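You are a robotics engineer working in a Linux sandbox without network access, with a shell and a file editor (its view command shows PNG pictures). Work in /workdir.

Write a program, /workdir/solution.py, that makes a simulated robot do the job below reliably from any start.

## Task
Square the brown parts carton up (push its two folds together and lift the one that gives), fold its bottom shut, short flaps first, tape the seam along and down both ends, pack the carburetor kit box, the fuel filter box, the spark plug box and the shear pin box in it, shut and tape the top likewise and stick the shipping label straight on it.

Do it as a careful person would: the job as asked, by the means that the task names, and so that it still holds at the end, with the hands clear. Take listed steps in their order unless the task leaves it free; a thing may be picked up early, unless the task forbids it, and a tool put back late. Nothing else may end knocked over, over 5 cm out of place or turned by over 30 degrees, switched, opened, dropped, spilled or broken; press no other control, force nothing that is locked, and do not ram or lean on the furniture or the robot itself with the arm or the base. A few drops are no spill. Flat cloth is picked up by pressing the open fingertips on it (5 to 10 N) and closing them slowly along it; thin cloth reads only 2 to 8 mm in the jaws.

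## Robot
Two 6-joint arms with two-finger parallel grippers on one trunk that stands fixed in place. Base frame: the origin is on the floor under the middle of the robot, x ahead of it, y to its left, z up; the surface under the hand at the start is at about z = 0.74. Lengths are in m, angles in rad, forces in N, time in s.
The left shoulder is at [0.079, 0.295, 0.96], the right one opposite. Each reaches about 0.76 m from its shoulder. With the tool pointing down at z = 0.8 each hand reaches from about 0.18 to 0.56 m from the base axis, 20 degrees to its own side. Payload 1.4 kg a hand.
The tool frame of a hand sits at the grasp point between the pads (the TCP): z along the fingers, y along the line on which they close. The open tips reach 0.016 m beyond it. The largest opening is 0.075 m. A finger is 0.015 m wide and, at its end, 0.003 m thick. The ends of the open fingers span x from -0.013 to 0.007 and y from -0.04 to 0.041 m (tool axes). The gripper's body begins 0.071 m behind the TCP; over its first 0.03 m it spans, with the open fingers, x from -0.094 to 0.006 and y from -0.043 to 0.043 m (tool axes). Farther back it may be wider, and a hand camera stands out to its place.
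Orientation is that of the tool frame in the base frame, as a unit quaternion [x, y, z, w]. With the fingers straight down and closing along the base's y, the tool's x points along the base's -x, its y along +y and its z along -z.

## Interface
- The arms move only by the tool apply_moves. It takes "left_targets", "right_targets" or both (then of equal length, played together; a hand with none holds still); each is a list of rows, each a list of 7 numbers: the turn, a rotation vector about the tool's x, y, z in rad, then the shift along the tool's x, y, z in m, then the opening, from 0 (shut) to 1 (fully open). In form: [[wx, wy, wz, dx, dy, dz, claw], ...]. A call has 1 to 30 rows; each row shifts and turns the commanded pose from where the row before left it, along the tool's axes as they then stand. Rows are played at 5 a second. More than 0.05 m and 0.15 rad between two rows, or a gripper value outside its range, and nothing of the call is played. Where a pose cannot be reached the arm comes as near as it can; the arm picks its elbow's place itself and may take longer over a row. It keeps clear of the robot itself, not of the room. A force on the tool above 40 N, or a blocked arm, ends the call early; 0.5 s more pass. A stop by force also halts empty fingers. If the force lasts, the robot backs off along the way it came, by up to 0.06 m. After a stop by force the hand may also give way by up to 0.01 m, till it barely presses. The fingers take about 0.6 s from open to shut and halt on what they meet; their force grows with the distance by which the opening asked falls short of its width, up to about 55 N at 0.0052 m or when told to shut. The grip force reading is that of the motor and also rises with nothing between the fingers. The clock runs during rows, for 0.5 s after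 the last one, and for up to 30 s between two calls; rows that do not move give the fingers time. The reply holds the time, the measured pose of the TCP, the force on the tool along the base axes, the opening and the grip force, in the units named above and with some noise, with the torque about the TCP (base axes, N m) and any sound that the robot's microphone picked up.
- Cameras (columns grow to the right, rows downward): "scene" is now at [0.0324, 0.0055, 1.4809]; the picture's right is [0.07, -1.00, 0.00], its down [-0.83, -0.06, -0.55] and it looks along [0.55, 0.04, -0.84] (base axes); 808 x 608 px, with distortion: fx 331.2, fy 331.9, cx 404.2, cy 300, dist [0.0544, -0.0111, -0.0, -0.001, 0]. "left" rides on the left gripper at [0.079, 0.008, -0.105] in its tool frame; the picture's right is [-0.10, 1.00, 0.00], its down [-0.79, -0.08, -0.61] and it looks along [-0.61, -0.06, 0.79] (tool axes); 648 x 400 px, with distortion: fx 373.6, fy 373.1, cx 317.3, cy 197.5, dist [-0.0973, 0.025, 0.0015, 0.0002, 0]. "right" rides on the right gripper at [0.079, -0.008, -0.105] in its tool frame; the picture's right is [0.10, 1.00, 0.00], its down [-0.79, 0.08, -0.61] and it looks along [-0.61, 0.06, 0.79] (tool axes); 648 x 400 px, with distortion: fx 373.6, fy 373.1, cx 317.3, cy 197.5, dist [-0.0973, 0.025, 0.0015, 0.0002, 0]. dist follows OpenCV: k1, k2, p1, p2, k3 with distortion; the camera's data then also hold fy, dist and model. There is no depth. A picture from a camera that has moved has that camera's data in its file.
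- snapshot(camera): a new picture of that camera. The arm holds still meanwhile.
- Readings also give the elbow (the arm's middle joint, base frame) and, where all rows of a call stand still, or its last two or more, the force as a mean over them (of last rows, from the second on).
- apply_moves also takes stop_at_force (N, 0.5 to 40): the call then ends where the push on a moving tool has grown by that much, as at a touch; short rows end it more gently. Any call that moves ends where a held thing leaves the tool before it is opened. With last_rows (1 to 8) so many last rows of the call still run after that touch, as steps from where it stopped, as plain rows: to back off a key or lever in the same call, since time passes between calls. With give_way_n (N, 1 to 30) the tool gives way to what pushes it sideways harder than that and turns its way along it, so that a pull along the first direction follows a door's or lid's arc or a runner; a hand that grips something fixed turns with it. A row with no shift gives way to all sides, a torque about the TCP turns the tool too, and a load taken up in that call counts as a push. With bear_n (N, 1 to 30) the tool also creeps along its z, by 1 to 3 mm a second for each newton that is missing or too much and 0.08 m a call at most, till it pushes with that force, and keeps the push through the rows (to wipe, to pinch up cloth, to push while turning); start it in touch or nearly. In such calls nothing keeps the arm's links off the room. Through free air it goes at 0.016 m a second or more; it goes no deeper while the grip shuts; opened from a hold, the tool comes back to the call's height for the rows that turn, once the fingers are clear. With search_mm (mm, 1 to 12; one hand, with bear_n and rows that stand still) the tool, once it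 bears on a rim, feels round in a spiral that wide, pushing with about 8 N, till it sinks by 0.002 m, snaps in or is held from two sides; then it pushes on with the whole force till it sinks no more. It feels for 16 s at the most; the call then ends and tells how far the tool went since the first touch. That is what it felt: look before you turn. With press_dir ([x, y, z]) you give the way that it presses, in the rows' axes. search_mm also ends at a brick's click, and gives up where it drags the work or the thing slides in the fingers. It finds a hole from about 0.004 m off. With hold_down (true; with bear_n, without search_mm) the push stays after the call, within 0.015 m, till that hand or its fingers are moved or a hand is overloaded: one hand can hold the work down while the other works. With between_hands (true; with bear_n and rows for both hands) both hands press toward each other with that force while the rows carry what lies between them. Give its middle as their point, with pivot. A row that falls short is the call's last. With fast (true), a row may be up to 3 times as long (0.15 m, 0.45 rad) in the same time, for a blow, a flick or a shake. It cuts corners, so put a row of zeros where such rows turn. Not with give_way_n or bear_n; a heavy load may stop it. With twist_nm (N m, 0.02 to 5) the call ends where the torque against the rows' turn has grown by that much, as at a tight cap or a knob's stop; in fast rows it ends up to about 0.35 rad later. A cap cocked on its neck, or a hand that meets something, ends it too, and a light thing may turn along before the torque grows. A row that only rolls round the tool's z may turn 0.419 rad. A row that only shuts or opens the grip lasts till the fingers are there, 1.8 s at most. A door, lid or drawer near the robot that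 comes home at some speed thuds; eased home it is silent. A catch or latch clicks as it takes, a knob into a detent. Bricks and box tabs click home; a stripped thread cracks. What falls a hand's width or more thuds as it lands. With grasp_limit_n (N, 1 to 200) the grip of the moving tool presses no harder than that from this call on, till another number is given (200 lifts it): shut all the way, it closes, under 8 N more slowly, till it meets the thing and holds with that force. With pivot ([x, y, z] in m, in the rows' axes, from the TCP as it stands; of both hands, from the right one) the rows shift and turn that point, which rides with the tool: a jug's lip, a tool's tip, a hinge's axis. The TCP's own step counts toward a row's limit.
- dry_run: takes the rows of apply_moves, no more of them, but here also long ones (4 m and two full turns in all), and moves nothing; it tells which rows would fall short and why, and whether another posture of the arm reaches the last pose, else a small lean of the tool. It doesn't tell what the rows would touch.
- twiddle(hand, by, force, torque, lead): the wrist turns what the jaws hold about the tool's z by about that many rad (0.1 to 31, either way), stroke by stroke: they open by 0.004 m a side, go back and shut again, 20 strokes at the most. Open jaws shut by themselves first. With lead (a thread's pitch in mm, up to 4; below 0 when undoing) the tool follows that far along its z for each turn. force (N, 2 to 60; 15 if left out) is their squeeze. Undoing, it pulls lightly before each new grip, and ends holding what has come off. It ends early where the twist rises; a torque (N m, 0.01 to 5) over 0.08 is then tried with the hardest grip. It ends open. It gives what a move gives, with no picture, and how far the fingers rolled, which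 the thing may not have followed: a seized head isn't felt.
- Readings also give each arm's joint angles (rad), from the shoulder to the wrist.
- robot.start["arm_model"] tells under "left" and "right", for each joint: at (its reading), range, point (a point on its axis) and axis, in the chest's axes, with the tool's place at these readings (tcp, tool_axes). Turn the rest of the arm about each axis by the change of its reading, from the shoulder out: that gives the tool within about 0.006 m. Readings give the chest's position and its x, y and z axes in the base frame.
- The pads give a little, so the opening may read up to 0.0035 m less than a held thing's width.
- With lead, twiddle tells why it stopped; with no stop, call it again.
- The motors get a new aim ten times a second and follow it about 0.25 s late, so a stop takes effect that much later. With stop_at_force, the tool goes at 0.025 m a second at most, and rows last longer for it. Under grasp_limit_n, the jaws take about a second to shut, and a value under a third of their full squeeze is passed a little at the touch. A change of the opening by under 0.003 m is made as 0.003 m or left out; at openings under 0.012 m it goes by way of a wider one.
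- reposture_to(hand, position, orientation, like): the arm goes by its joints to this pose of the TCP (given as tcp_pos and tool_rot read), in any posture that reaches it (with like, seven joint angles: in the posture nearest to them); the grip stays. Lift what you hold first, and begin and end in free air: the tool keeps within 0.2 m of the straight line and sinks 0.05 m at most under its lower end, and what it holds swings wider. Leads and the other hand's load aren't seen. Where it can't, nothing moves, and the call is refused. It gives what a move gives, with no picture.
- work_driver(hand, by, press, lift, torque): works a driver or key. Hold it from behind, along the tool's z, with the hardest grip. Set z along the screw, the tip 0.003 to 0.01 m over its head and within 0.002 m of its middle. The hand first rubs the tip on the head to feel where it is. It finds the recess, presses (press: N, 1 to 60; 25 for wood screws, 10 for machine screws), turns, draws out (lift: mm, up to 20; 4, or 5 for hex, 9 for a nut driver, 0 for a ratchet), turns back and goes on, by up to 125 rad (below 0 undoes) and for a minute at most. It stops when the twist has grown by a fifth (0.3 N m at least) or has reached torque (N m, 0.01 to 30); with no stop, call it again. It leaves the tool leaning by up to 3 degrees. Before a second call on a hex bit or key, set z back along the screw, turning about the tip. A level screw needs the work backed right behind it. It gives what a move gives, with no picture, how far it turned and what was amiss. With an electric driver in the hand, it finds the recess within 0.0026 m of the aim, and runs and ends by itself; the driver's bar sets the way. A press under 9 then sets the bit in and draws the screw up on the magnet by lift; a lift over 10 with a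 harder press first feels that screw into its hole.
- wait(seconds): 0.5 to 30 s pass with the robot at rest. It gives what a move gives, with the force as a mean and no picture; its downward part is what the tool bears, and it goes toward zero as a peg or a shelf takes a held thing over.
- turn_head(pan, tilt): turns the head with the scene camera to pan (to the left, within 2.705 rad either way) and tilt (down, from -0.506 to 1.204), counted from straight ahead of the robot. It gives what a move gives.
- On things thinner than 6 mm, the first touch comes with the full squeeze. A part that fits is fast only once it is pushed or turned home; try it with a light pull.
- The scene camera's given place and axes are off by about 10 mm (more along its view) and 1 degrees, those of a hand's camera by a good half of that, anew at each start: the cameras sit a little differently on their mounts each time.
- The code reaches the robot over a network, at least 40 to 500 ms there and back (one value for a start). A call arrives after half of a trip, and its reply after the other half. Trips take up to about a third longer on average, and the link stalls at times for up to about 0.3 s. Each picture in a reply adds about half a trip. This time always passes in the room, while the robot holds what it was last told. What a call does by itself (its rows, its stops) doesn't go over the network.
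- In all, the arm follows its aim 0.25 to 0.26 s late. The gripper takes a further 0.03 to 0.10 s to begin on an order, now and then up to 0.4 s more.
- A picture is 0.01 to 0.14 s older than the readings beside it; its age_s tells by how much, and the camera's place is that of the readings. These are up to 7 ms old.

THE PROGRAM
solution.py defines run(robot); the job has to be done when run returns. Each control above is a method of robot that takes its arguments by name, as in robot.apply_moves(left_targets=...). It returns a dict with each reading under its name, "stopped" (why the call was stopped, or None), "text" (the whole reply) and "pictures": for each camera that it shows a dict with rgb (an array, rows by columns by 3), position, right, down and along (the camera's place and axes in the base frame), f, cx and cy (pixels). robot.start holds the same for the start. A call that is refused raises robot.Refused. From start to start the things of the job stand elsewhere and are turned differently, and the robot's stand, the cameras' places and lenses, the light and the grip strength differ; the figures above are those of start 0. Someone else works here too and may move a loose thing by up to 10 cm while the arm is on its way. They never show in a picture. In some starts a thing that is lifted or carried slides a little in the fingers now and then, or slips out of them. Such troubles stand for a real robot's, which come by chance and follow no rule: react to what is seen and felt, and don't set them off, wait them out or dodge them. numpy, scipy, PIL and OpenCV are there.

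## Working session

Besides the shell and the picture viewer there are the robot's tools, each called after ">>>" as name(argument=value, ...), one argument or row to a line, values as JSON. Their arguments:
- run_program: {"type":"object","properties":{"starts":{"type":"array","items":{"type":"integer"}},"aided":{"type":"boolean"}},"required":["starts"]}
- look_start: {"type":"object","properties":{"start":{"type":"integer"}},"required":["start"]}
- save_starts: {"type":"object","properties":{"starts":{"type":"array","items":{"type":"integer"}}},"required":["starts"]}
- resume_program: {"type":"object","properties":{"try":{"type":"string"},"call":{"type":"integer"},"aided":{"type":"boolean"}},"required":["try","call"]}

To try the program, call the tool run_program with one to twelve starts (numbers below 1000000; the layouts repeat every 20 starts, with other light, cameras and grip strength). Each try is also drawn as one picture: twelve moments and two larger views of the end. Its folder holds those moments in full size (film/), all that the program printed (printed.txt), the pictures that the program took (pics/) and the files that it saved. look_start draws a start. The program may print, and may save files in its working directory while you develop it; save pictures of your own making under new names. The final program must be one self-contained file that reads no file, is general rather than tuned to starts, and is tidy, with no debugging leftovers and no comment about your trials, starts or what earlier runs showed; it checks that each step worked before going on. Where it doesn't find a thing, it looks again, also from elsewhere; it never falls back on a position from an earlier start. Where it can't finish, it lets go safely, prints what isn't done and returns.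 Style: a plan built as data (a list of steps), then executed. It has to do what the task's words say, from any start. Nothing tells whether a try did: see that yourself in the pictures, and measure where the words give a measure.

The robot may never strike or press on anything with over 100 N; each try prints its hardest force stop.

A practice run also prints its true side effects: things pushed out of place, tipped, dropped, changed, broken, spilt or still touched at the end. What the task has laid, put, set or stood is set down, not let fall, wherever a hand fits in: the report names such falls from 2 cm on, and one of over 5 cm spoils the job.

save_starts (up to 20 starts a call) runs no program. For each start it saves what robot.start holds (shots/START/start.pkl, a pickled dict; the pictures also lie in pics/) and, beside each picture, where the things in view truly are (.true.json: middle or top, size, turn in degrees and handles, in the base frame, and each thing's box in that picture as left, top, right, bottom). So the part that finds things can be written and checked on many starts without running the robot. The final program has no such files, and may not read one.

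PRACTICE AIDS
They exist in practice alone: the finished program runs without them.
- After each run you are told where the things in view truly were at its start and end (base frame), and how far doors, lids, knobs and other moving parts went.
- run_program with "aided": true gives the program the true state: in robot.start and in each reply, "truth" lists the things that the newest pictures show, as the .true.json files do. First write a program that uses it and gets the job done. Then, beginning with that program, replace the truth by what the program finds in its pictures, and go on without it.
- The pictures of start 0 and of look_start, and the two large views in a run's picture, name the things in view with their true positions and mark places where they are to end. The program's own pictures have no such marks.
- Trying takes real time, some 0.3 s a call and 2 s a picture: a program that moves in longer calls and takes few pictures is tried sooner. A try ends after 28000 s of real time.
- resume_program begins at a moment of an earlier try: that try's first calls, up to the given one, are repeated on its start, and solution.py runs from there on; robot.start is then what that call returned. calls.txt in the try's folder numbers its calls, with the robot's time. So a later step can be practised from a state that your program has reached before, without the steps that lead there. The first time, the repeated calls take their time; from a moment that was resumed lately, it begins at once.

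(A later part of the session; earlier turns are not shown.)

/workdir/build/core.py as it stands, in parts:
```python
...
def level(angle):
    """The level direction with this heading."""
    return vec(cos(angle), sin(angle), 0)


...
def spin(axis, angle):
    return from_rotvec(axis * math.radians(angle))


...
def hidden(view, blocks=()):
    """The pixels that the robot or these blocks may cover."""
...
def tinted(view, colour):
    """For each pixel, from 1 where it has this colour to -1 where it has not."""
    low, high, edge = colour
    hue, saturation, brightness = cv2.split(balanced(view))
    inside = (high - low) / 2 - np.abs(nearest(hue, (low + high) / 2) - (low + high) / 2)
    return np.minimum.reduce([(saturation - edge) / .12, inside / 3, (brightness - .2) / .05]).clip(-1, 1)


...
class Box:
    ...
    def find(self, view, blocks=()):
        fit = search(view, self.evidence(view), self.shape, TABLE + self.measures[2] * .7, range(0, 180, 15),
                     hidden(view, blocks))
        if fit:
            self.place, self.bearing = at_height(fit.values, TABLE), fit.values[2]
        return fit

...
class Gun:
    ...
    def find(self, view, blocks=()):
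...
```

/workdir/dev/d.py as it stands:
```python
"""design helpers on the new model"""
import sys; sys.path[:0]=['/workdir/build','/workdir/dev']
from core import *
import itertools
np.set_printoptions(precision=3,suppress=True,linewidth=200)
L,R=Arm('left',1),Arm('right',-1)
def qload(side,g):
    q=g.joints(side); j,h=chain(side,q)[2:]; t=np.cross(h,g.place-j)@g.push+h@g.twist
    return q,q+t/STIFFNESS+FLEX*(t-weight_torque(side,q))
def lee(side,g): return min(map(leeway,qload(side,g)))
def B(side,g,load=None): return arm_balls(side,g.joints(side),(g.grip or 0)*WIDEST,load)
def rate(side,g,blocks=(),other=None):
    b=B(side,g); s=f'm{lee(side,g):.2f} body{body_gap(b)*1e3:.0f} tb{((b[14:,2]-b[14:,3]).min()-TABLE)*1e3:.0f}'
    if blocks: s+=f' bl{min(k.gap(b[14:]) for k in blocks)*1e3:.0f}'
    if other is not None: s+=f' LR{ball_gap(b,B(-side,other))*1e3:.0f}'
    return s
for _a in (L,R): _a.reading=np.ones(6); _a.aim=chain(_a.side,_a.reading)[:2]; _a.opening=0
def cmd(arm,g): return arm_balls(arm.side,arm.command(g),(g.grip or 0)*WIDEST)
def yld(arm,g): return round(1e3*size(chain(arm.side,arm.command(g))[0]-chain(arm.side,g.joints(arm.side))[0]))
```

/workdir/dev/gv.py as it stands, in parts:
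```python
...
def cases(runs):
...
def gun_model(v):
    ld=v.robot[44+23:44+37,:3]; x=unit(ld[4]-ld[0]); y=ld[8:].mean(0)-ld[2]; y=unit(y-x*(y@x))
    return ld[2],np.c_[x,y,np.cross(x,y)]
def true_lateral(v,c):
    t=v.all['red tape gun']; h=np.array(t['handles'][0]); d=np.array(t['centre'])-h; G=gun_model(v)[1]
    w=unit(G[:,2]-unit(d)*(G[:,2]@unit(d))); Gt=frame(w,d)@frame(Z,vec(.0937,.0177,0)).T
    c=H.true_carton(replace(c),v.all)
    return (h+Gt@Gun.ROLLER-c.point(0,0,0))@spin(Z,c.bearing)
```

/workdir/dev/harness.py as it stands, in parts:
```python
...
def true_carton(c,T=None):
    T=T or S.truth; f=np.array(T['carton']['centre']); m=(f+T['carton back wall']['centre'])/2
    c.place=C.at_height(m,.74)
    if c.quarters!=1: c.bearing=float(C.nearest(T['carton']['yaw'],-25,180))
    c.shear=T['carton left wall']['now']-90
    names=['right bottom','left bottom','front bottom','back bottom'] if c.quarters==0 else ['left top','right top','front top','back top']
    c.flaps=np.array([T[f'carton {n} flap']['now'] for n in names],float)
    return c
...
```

View /workdir/pics/a.png

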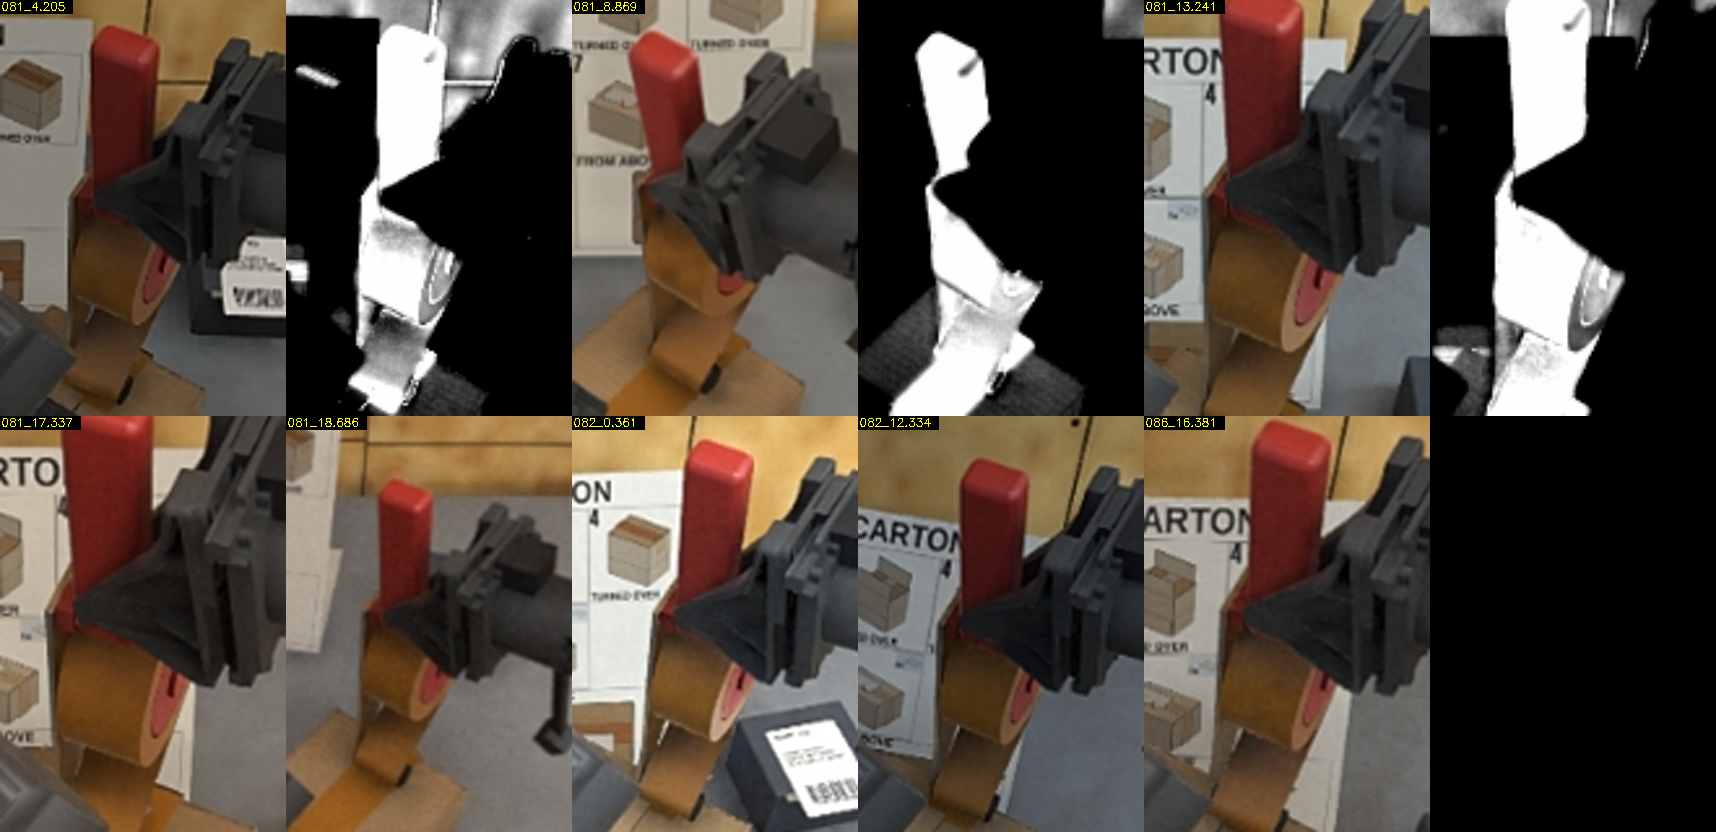

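```bash
cd /workdir && cat > /tmp/gv2.py <<'E'
from gv import *
import views as V, time
def disc(c,r,h): return c+np.array([level(a)*r+Z*z for a in range(0,360,20) for z in (-h,h)])
HELD=(disc(Gun.ROLL,.054,.024),np.array([(x,y,z) for x,y in ((.172,.05),(.22,-.038)) for z in (-.024,.024)]),disc(Gun.ROLLER,.013,.024))
A=[];ims=[]
for name,vs,job in cases(['079','081','082','085','086','089','090']):
    c=job.carton; old=replace(c); c.flaps=np.full(4,90.); fit=c.find(vs[0],[],job.clutter)
    v=vs[1]; p,G=gun_model(v)
    v.robot=np.delete(v.robot,np.s_[44+23:44+37],0)
    def shape(x): return [p+(s+np.outer(x[0]+x[1]*(s[:,0]-.231)/.18,Z)+Y*x[2])@G.T for s in HELD]
    f=Fit(v,tinted(v,(-18,40,.48)),shape,[(a,0,0) for a in (-.01,0,.01)],(.004,.004,.004),hidden(v)|job.clutter)
    rol=p+G@(Gun.ROLLER+Z*f.values[0]+Y*f.values[2]); t=true_lateral(v,c)[1]
    e=[((p+G@Gun.ROLLER-old.place)@old.across-t),((p+G@Gun.ROLLER-c.place)@c.across-t),(rol-old.place)@old.across-t,(rol-c.place)@c.across-t]
    tc=H.true_carton(replace(c),vs[0].all)
    print(name,np.round(np.array(e)*1e3),(f.values*1e3).round(),round(f.quality,2),round(f.seen,2),'| carton',round(fit.quality,2),round(fit.seen,2),((c.place-old.place)@spin(Z,c.bearing)*1e3).round()[:2],round(c.bearing-old.bearing,1),round(c.bearing-tc.bearing,1),round(old.bearing-tc.bearing,1)); A.append(e)
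print(np.mean(A,0)*1e3,np.std(A,0)*1e3)
E
time dev/py /tmp/gv2.py
```

```text
079_2.285 [48. 49. 53. 53.] [ -6.   2. -26.] 0.82 0.57 | carton 1.0 0.63 [-1. -0.] -0.4 0.3 0.7
079_2.627 [51. 51. 56. 56.] [-6. 17. -9.] 0.67 0.52 | carton 0.97 0.58 [-2.  0.] -0.6 0.4 1.0
079_3.358 [53. 51. 55. 53.] [ -3.  -6. -13.] 0.82 0.64 | carton 0.98 0.56 [-1.  3.] -0.5 0.4 0.9
079_3.718 [64. 63. 64. 64.] [-1. -5. -3.] 0.8 0.43 | carton 0.98 0.61 [-2.  1.] -0.2 0.0 0.3
079_5.251 [57. 56. 62. 61.] [ -5. -10. -15.] 0.42 0.47 | carton 0.95 0.62 [-2.  2.] -0.0 0.1 0.1
079_5.652 [50. 50. 55. 54.] [-5.  2. -2.] 0.45 0.57 | carton 0.96 0.53 [-2.  0.] 0.1 -0.2 -0.4
079_12.253 [43. 42. 45. 44.] [-2. 10. -1.] 0.74 0.56 | carton 0.96 0.56 [2. 2.] -0.9 -0.3 0.6
079_14.350 [70. 72. 75. 77.] [-6. -4.  2.] 0.68 0.32 | carton 0.93 0.75 [-2. -4.] 2.2 2.0 -0.1
079_14.402 [74. 68. 79. 72.] [-4.  0.  3.] 0.6 0.36 | carton 0.88 0.7 [3. 6.] -0.1 4.8 4.8
079_14.454 [74. 70. 76. 72.] [-2. -0.  2.] 0.54 0.34 | carton 0.9 0.73 [1. 3.] 0.8 4.8 4.1
081_4.205 [51. 48. 56. 52.] [ -5.  -2. -12.] 0.68 0.7 | carton 0.95 0.58 [-3.  4.] -0.5 0.8 1.4
081_8.291 [52. 51. 53. 52.] [-1.  8.  9.] 0.49 0.47 | carton 0.96 0.63 [-1.  1.] -0.6 0.5 1.1
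081_8.735 [64. 64. 70. 70.] [-5. -7. 10.] 0.74 0.44 | carton 0.97 0.71 [-2.  1.] -1.1 -0.7 0.5
081_8.802 [61. 62. 57. 57.] [  1. -36. -77.] 0.48 0.96 | carton 0.97 0.75 [ 0. -0.] 0.1 0.4 0.3
081_8.869 [62. 63. 54. 55.] [  7. -32. -82.] 0.57 0.93 | carton 0.97 0.75 [ 0. -1.] 0.4 0.8 0.4
081_9.285 [43. 41. 49. 47.] [-6.  1. -5.] 0.59 0.7 | carton 0.93 0.56 [-1.  3.] -0.3 -0.4 -0.0
081_11.288 [51. 50. 50. 48.] [ 1.  5. -7.] 0.59 0.6 | carton 0.95 0.57 [0. 2.] -0.4 0.4 0.8
081_11.627 [43. 42. 48. 48.] [-4. 13. 24.] 0.85 0.45 | carton 0.93 0.45 [-0.  2.] -1.3 -1.0 0.3
081_13.241 [55. 53. 54. 52.] [ 0.  1. -7.] 0.74 0.64 | carton 0.97 0.63 [-0.  3.] -1.0 1.1 2.1
081_13.577 [43. 42. 55. 53.] [-11. -14.  -4.] 0.83 0.52 | carton 0.95 0.57 [-3.  2.] -0.4 0.6 1.0
081_16.266 [63. 60. 59. 55.] [5. 2. 2.] 0.79 0.44 | carton 0.92 0.52 [1. 4.] -0.8 -1.2 -0.4
081_17.265 [63. 61. 59. 56.] [ 4.  8. -9.] 0.73 0.54 | carton 0.98 0.62 [-0.  3.] -1.3 0.7 2.0
081_17.337 [39. 38. 43. 41.] [-4.  4. -5.] 0.66 0.57 | carton 0.98 0.55 [1. 2.] -0.8 0.8 1.6
081_17.407 [54. 51. 52. 48.] [ 2.  5. -5.] 0.8 0.61 | carton 0.97 0.53 [1. 3.] -0.1 0.9 1.0
081_18.208 [53. 52. 61. 61.] [ -8.  -2. -12.] 0.7 0.67 | carton 0.98 0.63 [-1.  1.] -0.4 1.3 1.7
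081_18.617 [58. 58. 66. 66.] [-8. -1. -9.] 0.64 0.56 | carton 0.99 0.61 [-2.  1.] -0.1 0.7 0.8
081_18.686 [48. 48. 54. 54.] [ -9. -21. -71.] 0.55 0.99 | carton 0.98 0.7 [-1. -0.] -0.1 1.4 1.5
081_18.754 [60. 59. 63. 62.] [ -6. -27. -75.] 0.5 0.98 | carton 0.98 0.73 [-1.  1.] -0.3 0.0 0.4
081_19.309 [46. 44. 50. 49.] [-5.  1. -6.] 0.45 0.71 | carton 0.95 0.6 [-2.  1.] -0.1 1.7 1.7
081_19.674 [46. 45. 49. 48.] [-3.  6. -0.] 0.66 0.59 | carton 0.95 0.5 [-4.  0.] 0.1 0.7 0.6
082_0.361 [54. 50. 56. 52.] [-2. -2. -6.] 0.78 0.68 | carton 0.95 0.55 [-1.  4.] -0.3 0.6 0.9
082_1.322 [46. 42. 56. 53.] [-10.   9.  -4.] 0.71 0.57 | carton 0.97 0.58 [-2.  3.] 0.6 1.2 0.6
082_9.372 [47. 45. 50. 47.] [-2.  2.  2.] 0.7 0.6 | carton 0.92 0.55 [-2.  2.] 0.1 -0.9 -1.1
082_10.431 [48. 48. 53. 53.] [-5. -4. -6.] 0.68 0.64 | carton 0.98 0.58 [1. 2.] -1.0 -0.0 0.9
082_12.334 [49. 47. 46. 44.] [ 3.  2. -8.] 0.86 0.62 | carton 0.95 0.56 [1. 2.] -0.9 0.7 1.5
082_14.329 [42. 40. 49. 48.] [-8. -5. -8.] 0.86 0.65 | carton 0.95 0.59 [-2.  2.] -0.3 0.1 0.4
085_16.389 [49. 46. 50. 47.] [-1. -1.  4.] 0.77 0.53 | carton 0.92 0.49 [0. 3.] 0.0 -0.3 -0.3
085_16.475 [49. 50. 48. 49.] [ 1. -3. -6.] 0.69 0.57 | carton 0.95 0.56 [-1.  0.] -0.8 -1.9 -1.0
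086_7.328 [41. 45. 41. 45.] [-0. 17. -2.] 0.76 0.47 | carton 0.96 0.62 [-0. -4.] 0.2 -0.4 -0.5
086_7.402 [40. 35. 50. 44.] [-10.   8.   7.] 0.84 0.51 | carton 0.93 0.49 [19.  1.] 2.6 1.7 -0.9
086_16.381 [50. 46. 50. 46.] [0. 1. 2.] 0.78 0.52 | carton 0.94 0.52 [2. 5.] -1.0 -1.0 0.0
089_7.328 [43. 45. 44. 46.] [-1. 13. -1.] 0.76 0.46 | carton 0.96 0.61 [-1. -2.] 0.1 0.6 0.5
090_16.327 [52. 47. 49. 44.] [3. 3. 3.] 0.78 0.53 | carton 0.91 0.46 [3. 5.] -0.1 -0.5 -0.5
090_16.397 [43. 40. 42. 39.] [ 1. -1.  2.] 0.9 0.55 | carton 0.93 0.46 [21.  1.] 1.2 -0.2 -1.3
[52.095 50.617 54.607 53.106] [8.81  8.746 8.608 8.517]
real	0m27.536s
user	0m26.338s
sys	0m0.437s
```

```bash
cd /workdir; ls; ls src; wc -l src/*; ls runs | tail -15; cat solution.py
```

```text
__pycache__
build
dev
pics
runs
shots
solution.py
src
start0
10_geometry.py
20_arm.py
30_camera.py
40_body.py
50_things.py
60_job.py
62_square.py
64_flaps.py
66_tape.py
68_turn.py
70_pack.py
72_label.py
90_plan.py
   152 src/10_geometry.py
   204 src/20_arm.py
   180 src/30_camera.py
   182 src/40_body.py
   444 src/50_things.py
   133 src/60_job.py
   237 src/62_square.py
   179 src/64_flaps.py
   269 src/66_tape.py
    88 src/68_turn.py
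   206 src/70_pack.py
   140 src/72_label.py
   104 src/90_plan.py
  2518 total
082_start9
083_start0
084_start0
085_start16
085_start3
085_start6
085_start7
086_start16
086_start3
086_start7
087_start7
088_start7
089_start7
090_start16
090_start7
import sys; sys.path.insert(0,'/workdir/dev'); import harness
def run(robot): harness.run(robot)
```

```bash
cd /workdir; cat src/66_tape.py; cat /tmp/gv2.py; cat dev/gv.py
```

```text
# ---------------------------------------------------------------------------------------------
# The tape gun
# ---------------------------------------------------------------------------------------------

@dataclass
class GunGrip:
    """A grip on the gun's handle: the fingertips' place and the hand's axes, in the gun's axes."""
    tip: np.ndarray
    turn: np.ndarray

    def own(self, point):
        """A point of the gun in the tool frame."""
        return (point - self.tip) @ self.turn + TIP

    def goal(self, roller, axes, grip=0, **more):
        return Goal(roller, axes @ self.turn, grip, at=self.own(Gun.ROLLER), **more)

    def lying(self, gun, rise=0., grip=0, **more):
        return self.goal(gun.point(Gun.ROLLER + Z * rise), spin(Z, gun.bearing), grip, **more)

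    def load(self):
        balls = np.r_[ball_row(-.05 * X, .05 * X, .016, 5), ball_row(vec(.18, -.02, 0), Gun.ROLLER, .024, 3),
                      [[*(Gun.ROLL + .03 * level(angle)), .028] for angle in range(0, 360, 60)]]
        return Load(np.c_[self.own(balls[:, :3]), balls[:, 3]], Gun.WEIGHT, self.own(Gun.BALANCE))


# The gun can be reached as it lies only with the first grip, and can tape only with the second.
TURNING_GRIP = GunGrip(vec(0, 0, -.022), tool(0, 0))
TAPING_GRIP = GunGrip(vec(.05, 0, -.022), tool(0, 8, 180))


def grip_gun(job, hold):
    """Take the gun by its handle and lift it off the table."""
    body, gun = job.body, job.gun
    right = body.right
    job.find(gun)
    job.travel(right, hold.lying(gun, .07, .8))
    job.confirm(gun)
    body.go(right, hold.lying(gun, .03, .8))
    body.go(right, hold.lying(gun, 0, .8), step=.012)
    body.set_grip(right, 0, grasp_limit_n=200)
    if not .015 < right.opening < .027:
        raise Trouble('the handle of the tape gun is not between the fingers')
    right.load, right.put_back = hold.load(), partial(lay_gun, job, hold, replace(gun))
    job.gun_home = job.gun_home or replace(gun)
    body.go(right, hold.lying(gun, .01), hold.lying(gun, .045), step=.015)
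    note('gun', DEV.gun_error(right, hold))  #DEV


def lay_gun(job, hold, spot):
    """Lay the gun down at a spot and take the hand away."""
    body, right = job.body, job.body.right
    body.travel(right, hold.lying(spot, .05), job.blocks(job.gun))
    body.go(right, hold.lying(spot, .01), hold.lying(spot, -.002, bearing_load=False), step=.008)
    here = right.here()
    body.release(right, .8)
    job.gun.place, job.gun.bearing = spot.place, spot.bearing
    body.go(right, here.shifted(Z * .02), right.ease(here.shifted(Z * .09)))
    job.park(right)


def turning_spot(job):
    """A free spot near its own where the gun, turned crosswise, can be taken with either grip."""
    home, right = job.gun_home, job.body.right
    blocks = job.blocks(job.gun) + [upright(job.poses['working'][0], 0, .3, .36, .01)]
    spots = []
    for ahead in np.arange(-.14, .03, .02):
        for aside in np.arange(-.16, .05, .02):
            for bearing in home.bearing + np.arange(-150, -70, 10):
                roll = home.point(Gun.ROLL + vec(ahead, aside, 0))
                spots.append(Gun(roll - spin(Z, bearing) @ Gun.ROLL, bearing))

    def merit(spot):
        room = min(job.table.inset(np.array([spot.place, spot.middle])) - .02,
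                   *(spot.block().floor_gap(block) for block in blocks))
        if room < 0:
            return room - 1
        reach = min(right.comfort(hold.lying(spot, rise, .8), blocks)
                    for hold in (TURNING_GRIP, TAPING_GRIP) for rise in (0, .07))
        return min(reach, 10 * room, .3) - .3 * size(spot.middle - home.middle)

    return max(spots, key=merit)


def turn_gun(job):
    grip_gun(job, TURNING_GRIP)
    job.gun_spot = job.gun_spot or turning_spot(job)
    lay_gun(job, TURNING_GRIP, job.gun_spot)


def return_gun(job):
    grip_gun(job, TURNING_GRIP)
    lay_gun(job, TURNING_GRIP, job.gun_home)
    job.find(job.gun)
    if size(job.gun.block().middle - job.gun_home.block().middle) > .025 or abs(
            job.gun.bearing - job.gun_home.bearing) > 15:
        raise Trouble('the tape gun is not back in its place')


class Taping:
    """One run of the gun's roller: up the far end, along the seam and down the near end.

    The roller's place is counted along, across and up from the middle of the carton's upper face.
    `lean` is how far the handle leans toward the robot. Tape is heard to rip off the roll wherever
    it takes, and to snap where it is cut.
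    """
    END, RADIUS = Carton.LENGTH / 2 + Carton.BOARD, .013
    WALL, START, FINISH = END + RADIUS, -.049, -.053

    def __init__(self, job):
        self.job, self.body, self.carton = job, job.body, job.carton
        self.bias = vec(0, -.007, -.011)    # what the roller's place reads too much; the gun settles in the grip
        self.trim = NOTHING                 # added to the commands, to make up for the joints' friction
        self.hold = None                    # the left hand's goal
        self.rips = self.snaps = 0

    def roller(self):
        offset = self.body.right.point(TAPING_GRIP.own(Gun.ROLLER)) - self.carton.point(0, 0, 0)
        return offset @ spin(Z, self.carton.bearing) - self.bias

    def touching(self, axis, value):
        """The roller touches the carton, so along this axis its place is known."""
        self.bias = self.bias + axis * (self.roller() @ axis - value)

    def goal(self, along, up, lean, ahead=0., down=0.):
        carton = self.carton
        return TAPING_GRIP.goal(carton.point(*(self.bias + self.trim + (along, 0, up))),
                                spin(Z, carton.bearing) @ spin(Y, -lean) @ np.c_[-Z, X, -Y],
                                push=carton.along * ahead - Z * down)

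    def roll(self, along, up, lean, ahead=0., down=0., step=.008):
        """Move the roller while it pushes; the left hand pushes back."""
        free = vec(0, 1, down == 0)
        self.trim = self.trim * free
        goals = {self.body.right: [self.goal(along, up, lean, ahead, down)]}
        if self.hold:
            goals[self.body.left] = [replace(self.hold, push=self.hold.push - self.carton.along * ahead * .7)]
        self.body.heard = ''
        self.body.move(goals, step=step)
        self.trim = (self.trim + (vec(0, 0, up) - self.roller()) * free * (0, .7, .5)).clip(-.02, .02)
        self.rips += self.body.heard.count('rip')
        self.snaps += self.body.heard.count('snap')
        note('roller', self.roller(), DEV.true_roller(self), self.trim[1:])  #DEV

    def straddle(self):
        """The open left hand presses both long flaps shut, near the end that is taped last.

        Its fingers then close in toward the seam, where they have more leverage.
        """
        body, carton = self.body, self.carton
        press = Goal(carton.point(-.07, 0, 0), tool(carton.bearing, 38), 1)
        gaping = Z * .06 * cos(min(90, *carton.flaps[2:]))
        self.job.travel(body.left, press.shifted(Z * .09))
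        body.go(body.left, press.shifted(gaping), press.shifted(.4 * gaping, push=-8 * Z),
                press.shifted(.2 * gaping, push=-11 * Z), step=.012)
        for grip in np.linspace(.9, .45, 6):
            centring = (300 * at_height(press.place - body.left.point(), 0)).clip(-2.5, 2.5)
            body.go(body.left, *[replace(press, grip=grip, push=centring - 12 * Z)] * 2, step=.012)
        self.hold = replace(press, grip=grip, push=-12 * Z)
        note('straddle', (body.left.point() - press.place) @ spin(Z, carton.bearing))  #DEV

    def start(self):
        """Bring the roller against the far end, and press till the tape takes there."""
        self.body.travel(self.body.right, self.goal(self.WALL + .035, .05, 5), self.job.blocks(self.job.gun))
        self.roll(self.WALL + .03, self.START + .008, 2, step=.02)
        for along in np.arange(self.WALL + .005, self.WALL - .07, -.012):
            self.roll(along, self.START, 2)
            if self.roller()[0] - along > .016:
                break
        else:
            raise Trouble('the roller does not meet the far end of the carton')
        for force, rise in zip((7, 7, 7.5, 8, 8.5), np.linspace(.004, .012, 5)):
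            self.touching(X, self.WALL)
            self.roll(self.WALL, self.START + rise, 2, -force)
            if self.rips:
                return force
        raise Trouble('the tape does not take on the far end')

    def far_end(self, force):
        self.touching(X, self.WALL)
        up = self.roller()[2]
        while self.roller()[0] > self.WALL - .02:
            up += .01 if up < -.02 else .005
            if up > .045:
                raise Trouble('the roller does not get over the far edge of the carton')
            push = np.interp(self.roller()[2], (-.013, -.005), (force, 3))
            self.roll(self.WALL, up, np.interp(up, (-.03, .03), (2, 10)), -push)
        if self.rips < 2:
            raise Trouble('the tape does not run up the far end')
        self.roll(min(self.roller()[0], .095), self.RADIUS, 12, 0, 7)
        if abs(self.roller()[2] - self.RADIUS) > .018:
            raise Trouble('the roller is not on top of the carton')
        self.touching(Z, self.RADIUS)
        note('bias', self.bias)  #DEV

    def seam(self):
        body, carton = self.body, self.carton
        for along in (.07, .045, .02):
            if along < self.roller()[0]:
                self.roll(along, self.RADIUS, 13, -1, 7)
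        here, self.hold = body.left.here(), None
        body.go(body.left, here, *[here.shifted(spin(Z, carton.bearing) @ step) for step in (
            vec(-.02, 0, .015), vec(-.05, 0, .03), vec(-.06, .05, .05), vec(-.03, .18, .06))], step=.015)
        for along, lean in ((-.01, 14), (-.04, 19), (-.065, 32), (-.085, 48)):
            self.roll(along, self.RADIUS, lean, -1, 7)

    def near_edge(self):
        """The left hand braces the carton while the roller drops over its near edge."""
        body, carton = self.body, self.carton
        brace = Goal(carton.point(.045, .022, 0), tool(carton.bearing - 42, 29, -30), 0)
        body.go(body.left, body.left.ease(brace.shifted(carton.across * .08 + Z * .07)), brace.shifted(Z * .025))
        self.hold = replace(brace, push=-9 * Z)
        body.go(body.left, brace, self.hold, step=.012)
        self.roll(-.095, self.RADIUS, 48, 0, 6)
        self.touching(Z, self.RADIUS)
        along = self.roller()[0]
        while self.roller()[2] > self.RADIUS - .006 and along > -.17:
            along -= .005
            self.roll(along, self.RADIUS, 48, 0, np.interp(along, (-.118, -.106), (3.5, 6)))
        for _ in range(4):
            self.roll(min(-self.WALL, self.roller()[0]), -.018, 48)
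            if self.roller()[2] < -.013:
                return
        raise Trouble('the roller does not get down over the near edge of the carton')

    def near_end(self):
        """Roll down the near end, and bring the blade in to cut the tape."""
        body, rips = self.body, self.rips
        self.roll(-self.WALL, -.018, 48, 3)
        for up in (-.018, -.03, -.042, self.FINISH):
            self.roll(-self.WALL, up, 48, 7)
        torn, depth = self.snaps, self.roller()[2]
        for lean in (40, 32, 24):
            if self.snaps == torn:
                self.roll(-self.WALL, self.FINISH, lean, 5)
        self.roll(-self.WALL - .03, -.045, 30)
        here, self.hold = body.left.here(), None
        body.go(body.left, here, body.left.ease(here.shifted(self.carton.across * .06 + Z * .06)), step=.02)
        self.job.park(body.left)
        self.roll(-self.WALL - .035, .06, 22, step=.02)
        if torn or self.rips < rips + 2 or depth > -.035:
            raise Trouble('the tape does not run in one piece down the near end')


def take_gun(job):
    keep_in_place(job)
    grip_gun(job, TAPING_GRIP)


def tape(job):
    run = Taping(job)
    run.straddle()
    job.body.look()  #DEV
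    run.far_end(run.start())
    job.body.look()  #DEV
    run.seam()
    job.body.look()  #DEV
    run.near_edge()
    run.near_end()
    job.body.look()  #DEV


def put_gun(job):
    lay_gun(job, TAPING_GRIP, job.gun_spot)
    carton = job.see_carton([90] * 4)
    if not carton.shows_tape(job.view, np.linspace(-.085, .085, 10), carton.point(0, 0, -.003)[2]).all():
        raise Trouble('the tape does not run all along the seam')


from gv import *
import views as V, time
def disc(c,r,h): return c+np.array([level(a)*r+Z*z for a in range(0,360,20) for z in (-h,h)])
HELD=(disc(Gun.ROLL,.054,.024),np.array([(x,y,z) for x,y in ((.172,.05),(.22,-.038)) for z in (-.024,.024)]),disc(Gun.ROLLER,.013,.024))
A=[];ims=[]
for name,vs,job in cases(['079','081','082','085','086','089','090']):
    c=job.carton; old=replace(c); c.flaps=np.full(4,90.); fit=c.find(vs[0],[],job.clutter)
    v=vs[1]; p,G=gun_model(v)
    v.robot=np.delete(v.robot,np.s_[44+23:44+37],0)
    def shape(x): return [p+(s+np.outer(x[0]+x[1]*(s[:,0]-.231)/.18,Z)+Y*x[2])@G.T for s in HELD]
    f=Fit(v,tinted(v,(-18,40,.48)),shape,[(a,0,0) for a in (-.01,0,.01)],(.004,.004,.004),hidden(v)|job.clutter)
    rol=p+G@(Gun.ROLLER+Z*f.values[0]+Y*f.values[2]); t=true_lateral(v,c)[1]
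    e=[((p+G@Gun.ROLLER-old.place)@old.across-t),((p+G@Gun.ROLLER-c.place)@c.across-t),(rol-old.place)@old.across-t,(rol-c.place)@c.across-t]
    tc=H.true_carton(replace(c),vs[0].all)
    print(name,np.round(np.array(e)*1e3),(f.values*1e3).round(),round(f.quality,2),round(f.seen,2),'| carton',round(fit.quality,2),round(fit.seen,2),((c.place-old.place)@spin(Z,c.bearing)*1e3).round()[:2],round(c.bearing-old.bearing,1),round(c.bearing-tc.bearing,1),round(old.bearing-tc.bearing,1)); A.append(e)
print(np.mean(A,0)*1e3,np.std(A,0)*1e3)
"""taping pictures with truth: yields (name, view after straddle, view after far end, view after seam, job)"""
from d import *
import harness as H, glob, re, pickle, os, core
core.note=lambda *a:None
def cases(runs):
  for run in runs:
    for d in sorted(glob.glob(f'/workdir/runs/{run}_start*'),key=lambda s:int(s.rsplit('start')[1])):
        T=open(d+'/log.txt').read()
        for m in re.finditer(r'== (\d+) tape the \w+ \(call (\d+).*?(?=\n==|\nEND)',T,re.S):
            ck=f'{d}/ck{int(m.group(1)):02d}_{m.group(2)}.pkl'; s=m.group().split('TROUBLE')[0]
            n=re.findall(r'#(\d+) look scene',s)
            if not os.path.exists(ck) or len(n)<2: continue
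            try: job=pickle.load(open(ck,'rb'))[0]
            except Exception as e: continue
            yield d.split('/')[-1].replace('start','')+'.'+n[0],[H.load_view(f'{d}/v{int(k):03d}_scene.pkl') for k in n[:3]],job
def gun_model(v):
    ld=v.robot[44+23:44+37,:3]; x=unit(ld[4]-ld[0]); y=ld[8:].mean(0)-ld[2]; y=unit(y-x*(y@x))
    return ld[2],np.c_[x,y,np.cross(x,y)]
def true_lateral(v,c):
    t=v.all['red tape gun']; h=np.array(t['handles'][0]); d=np.array(t['centre'])-h; G=gun_model(v)[1]
    w=unit(G[:,2]-unit(d)*(G[:,2]@unit(d))); Gt=frame(w,d)@frame(Z,vec(.0937,.0177,0)).T
    c=H.true_carton(replace(c),v.all)
    return (h+Gt@Gun.ROLLER-c.point(0,0,0))@spin(Z,c.bearing)
```

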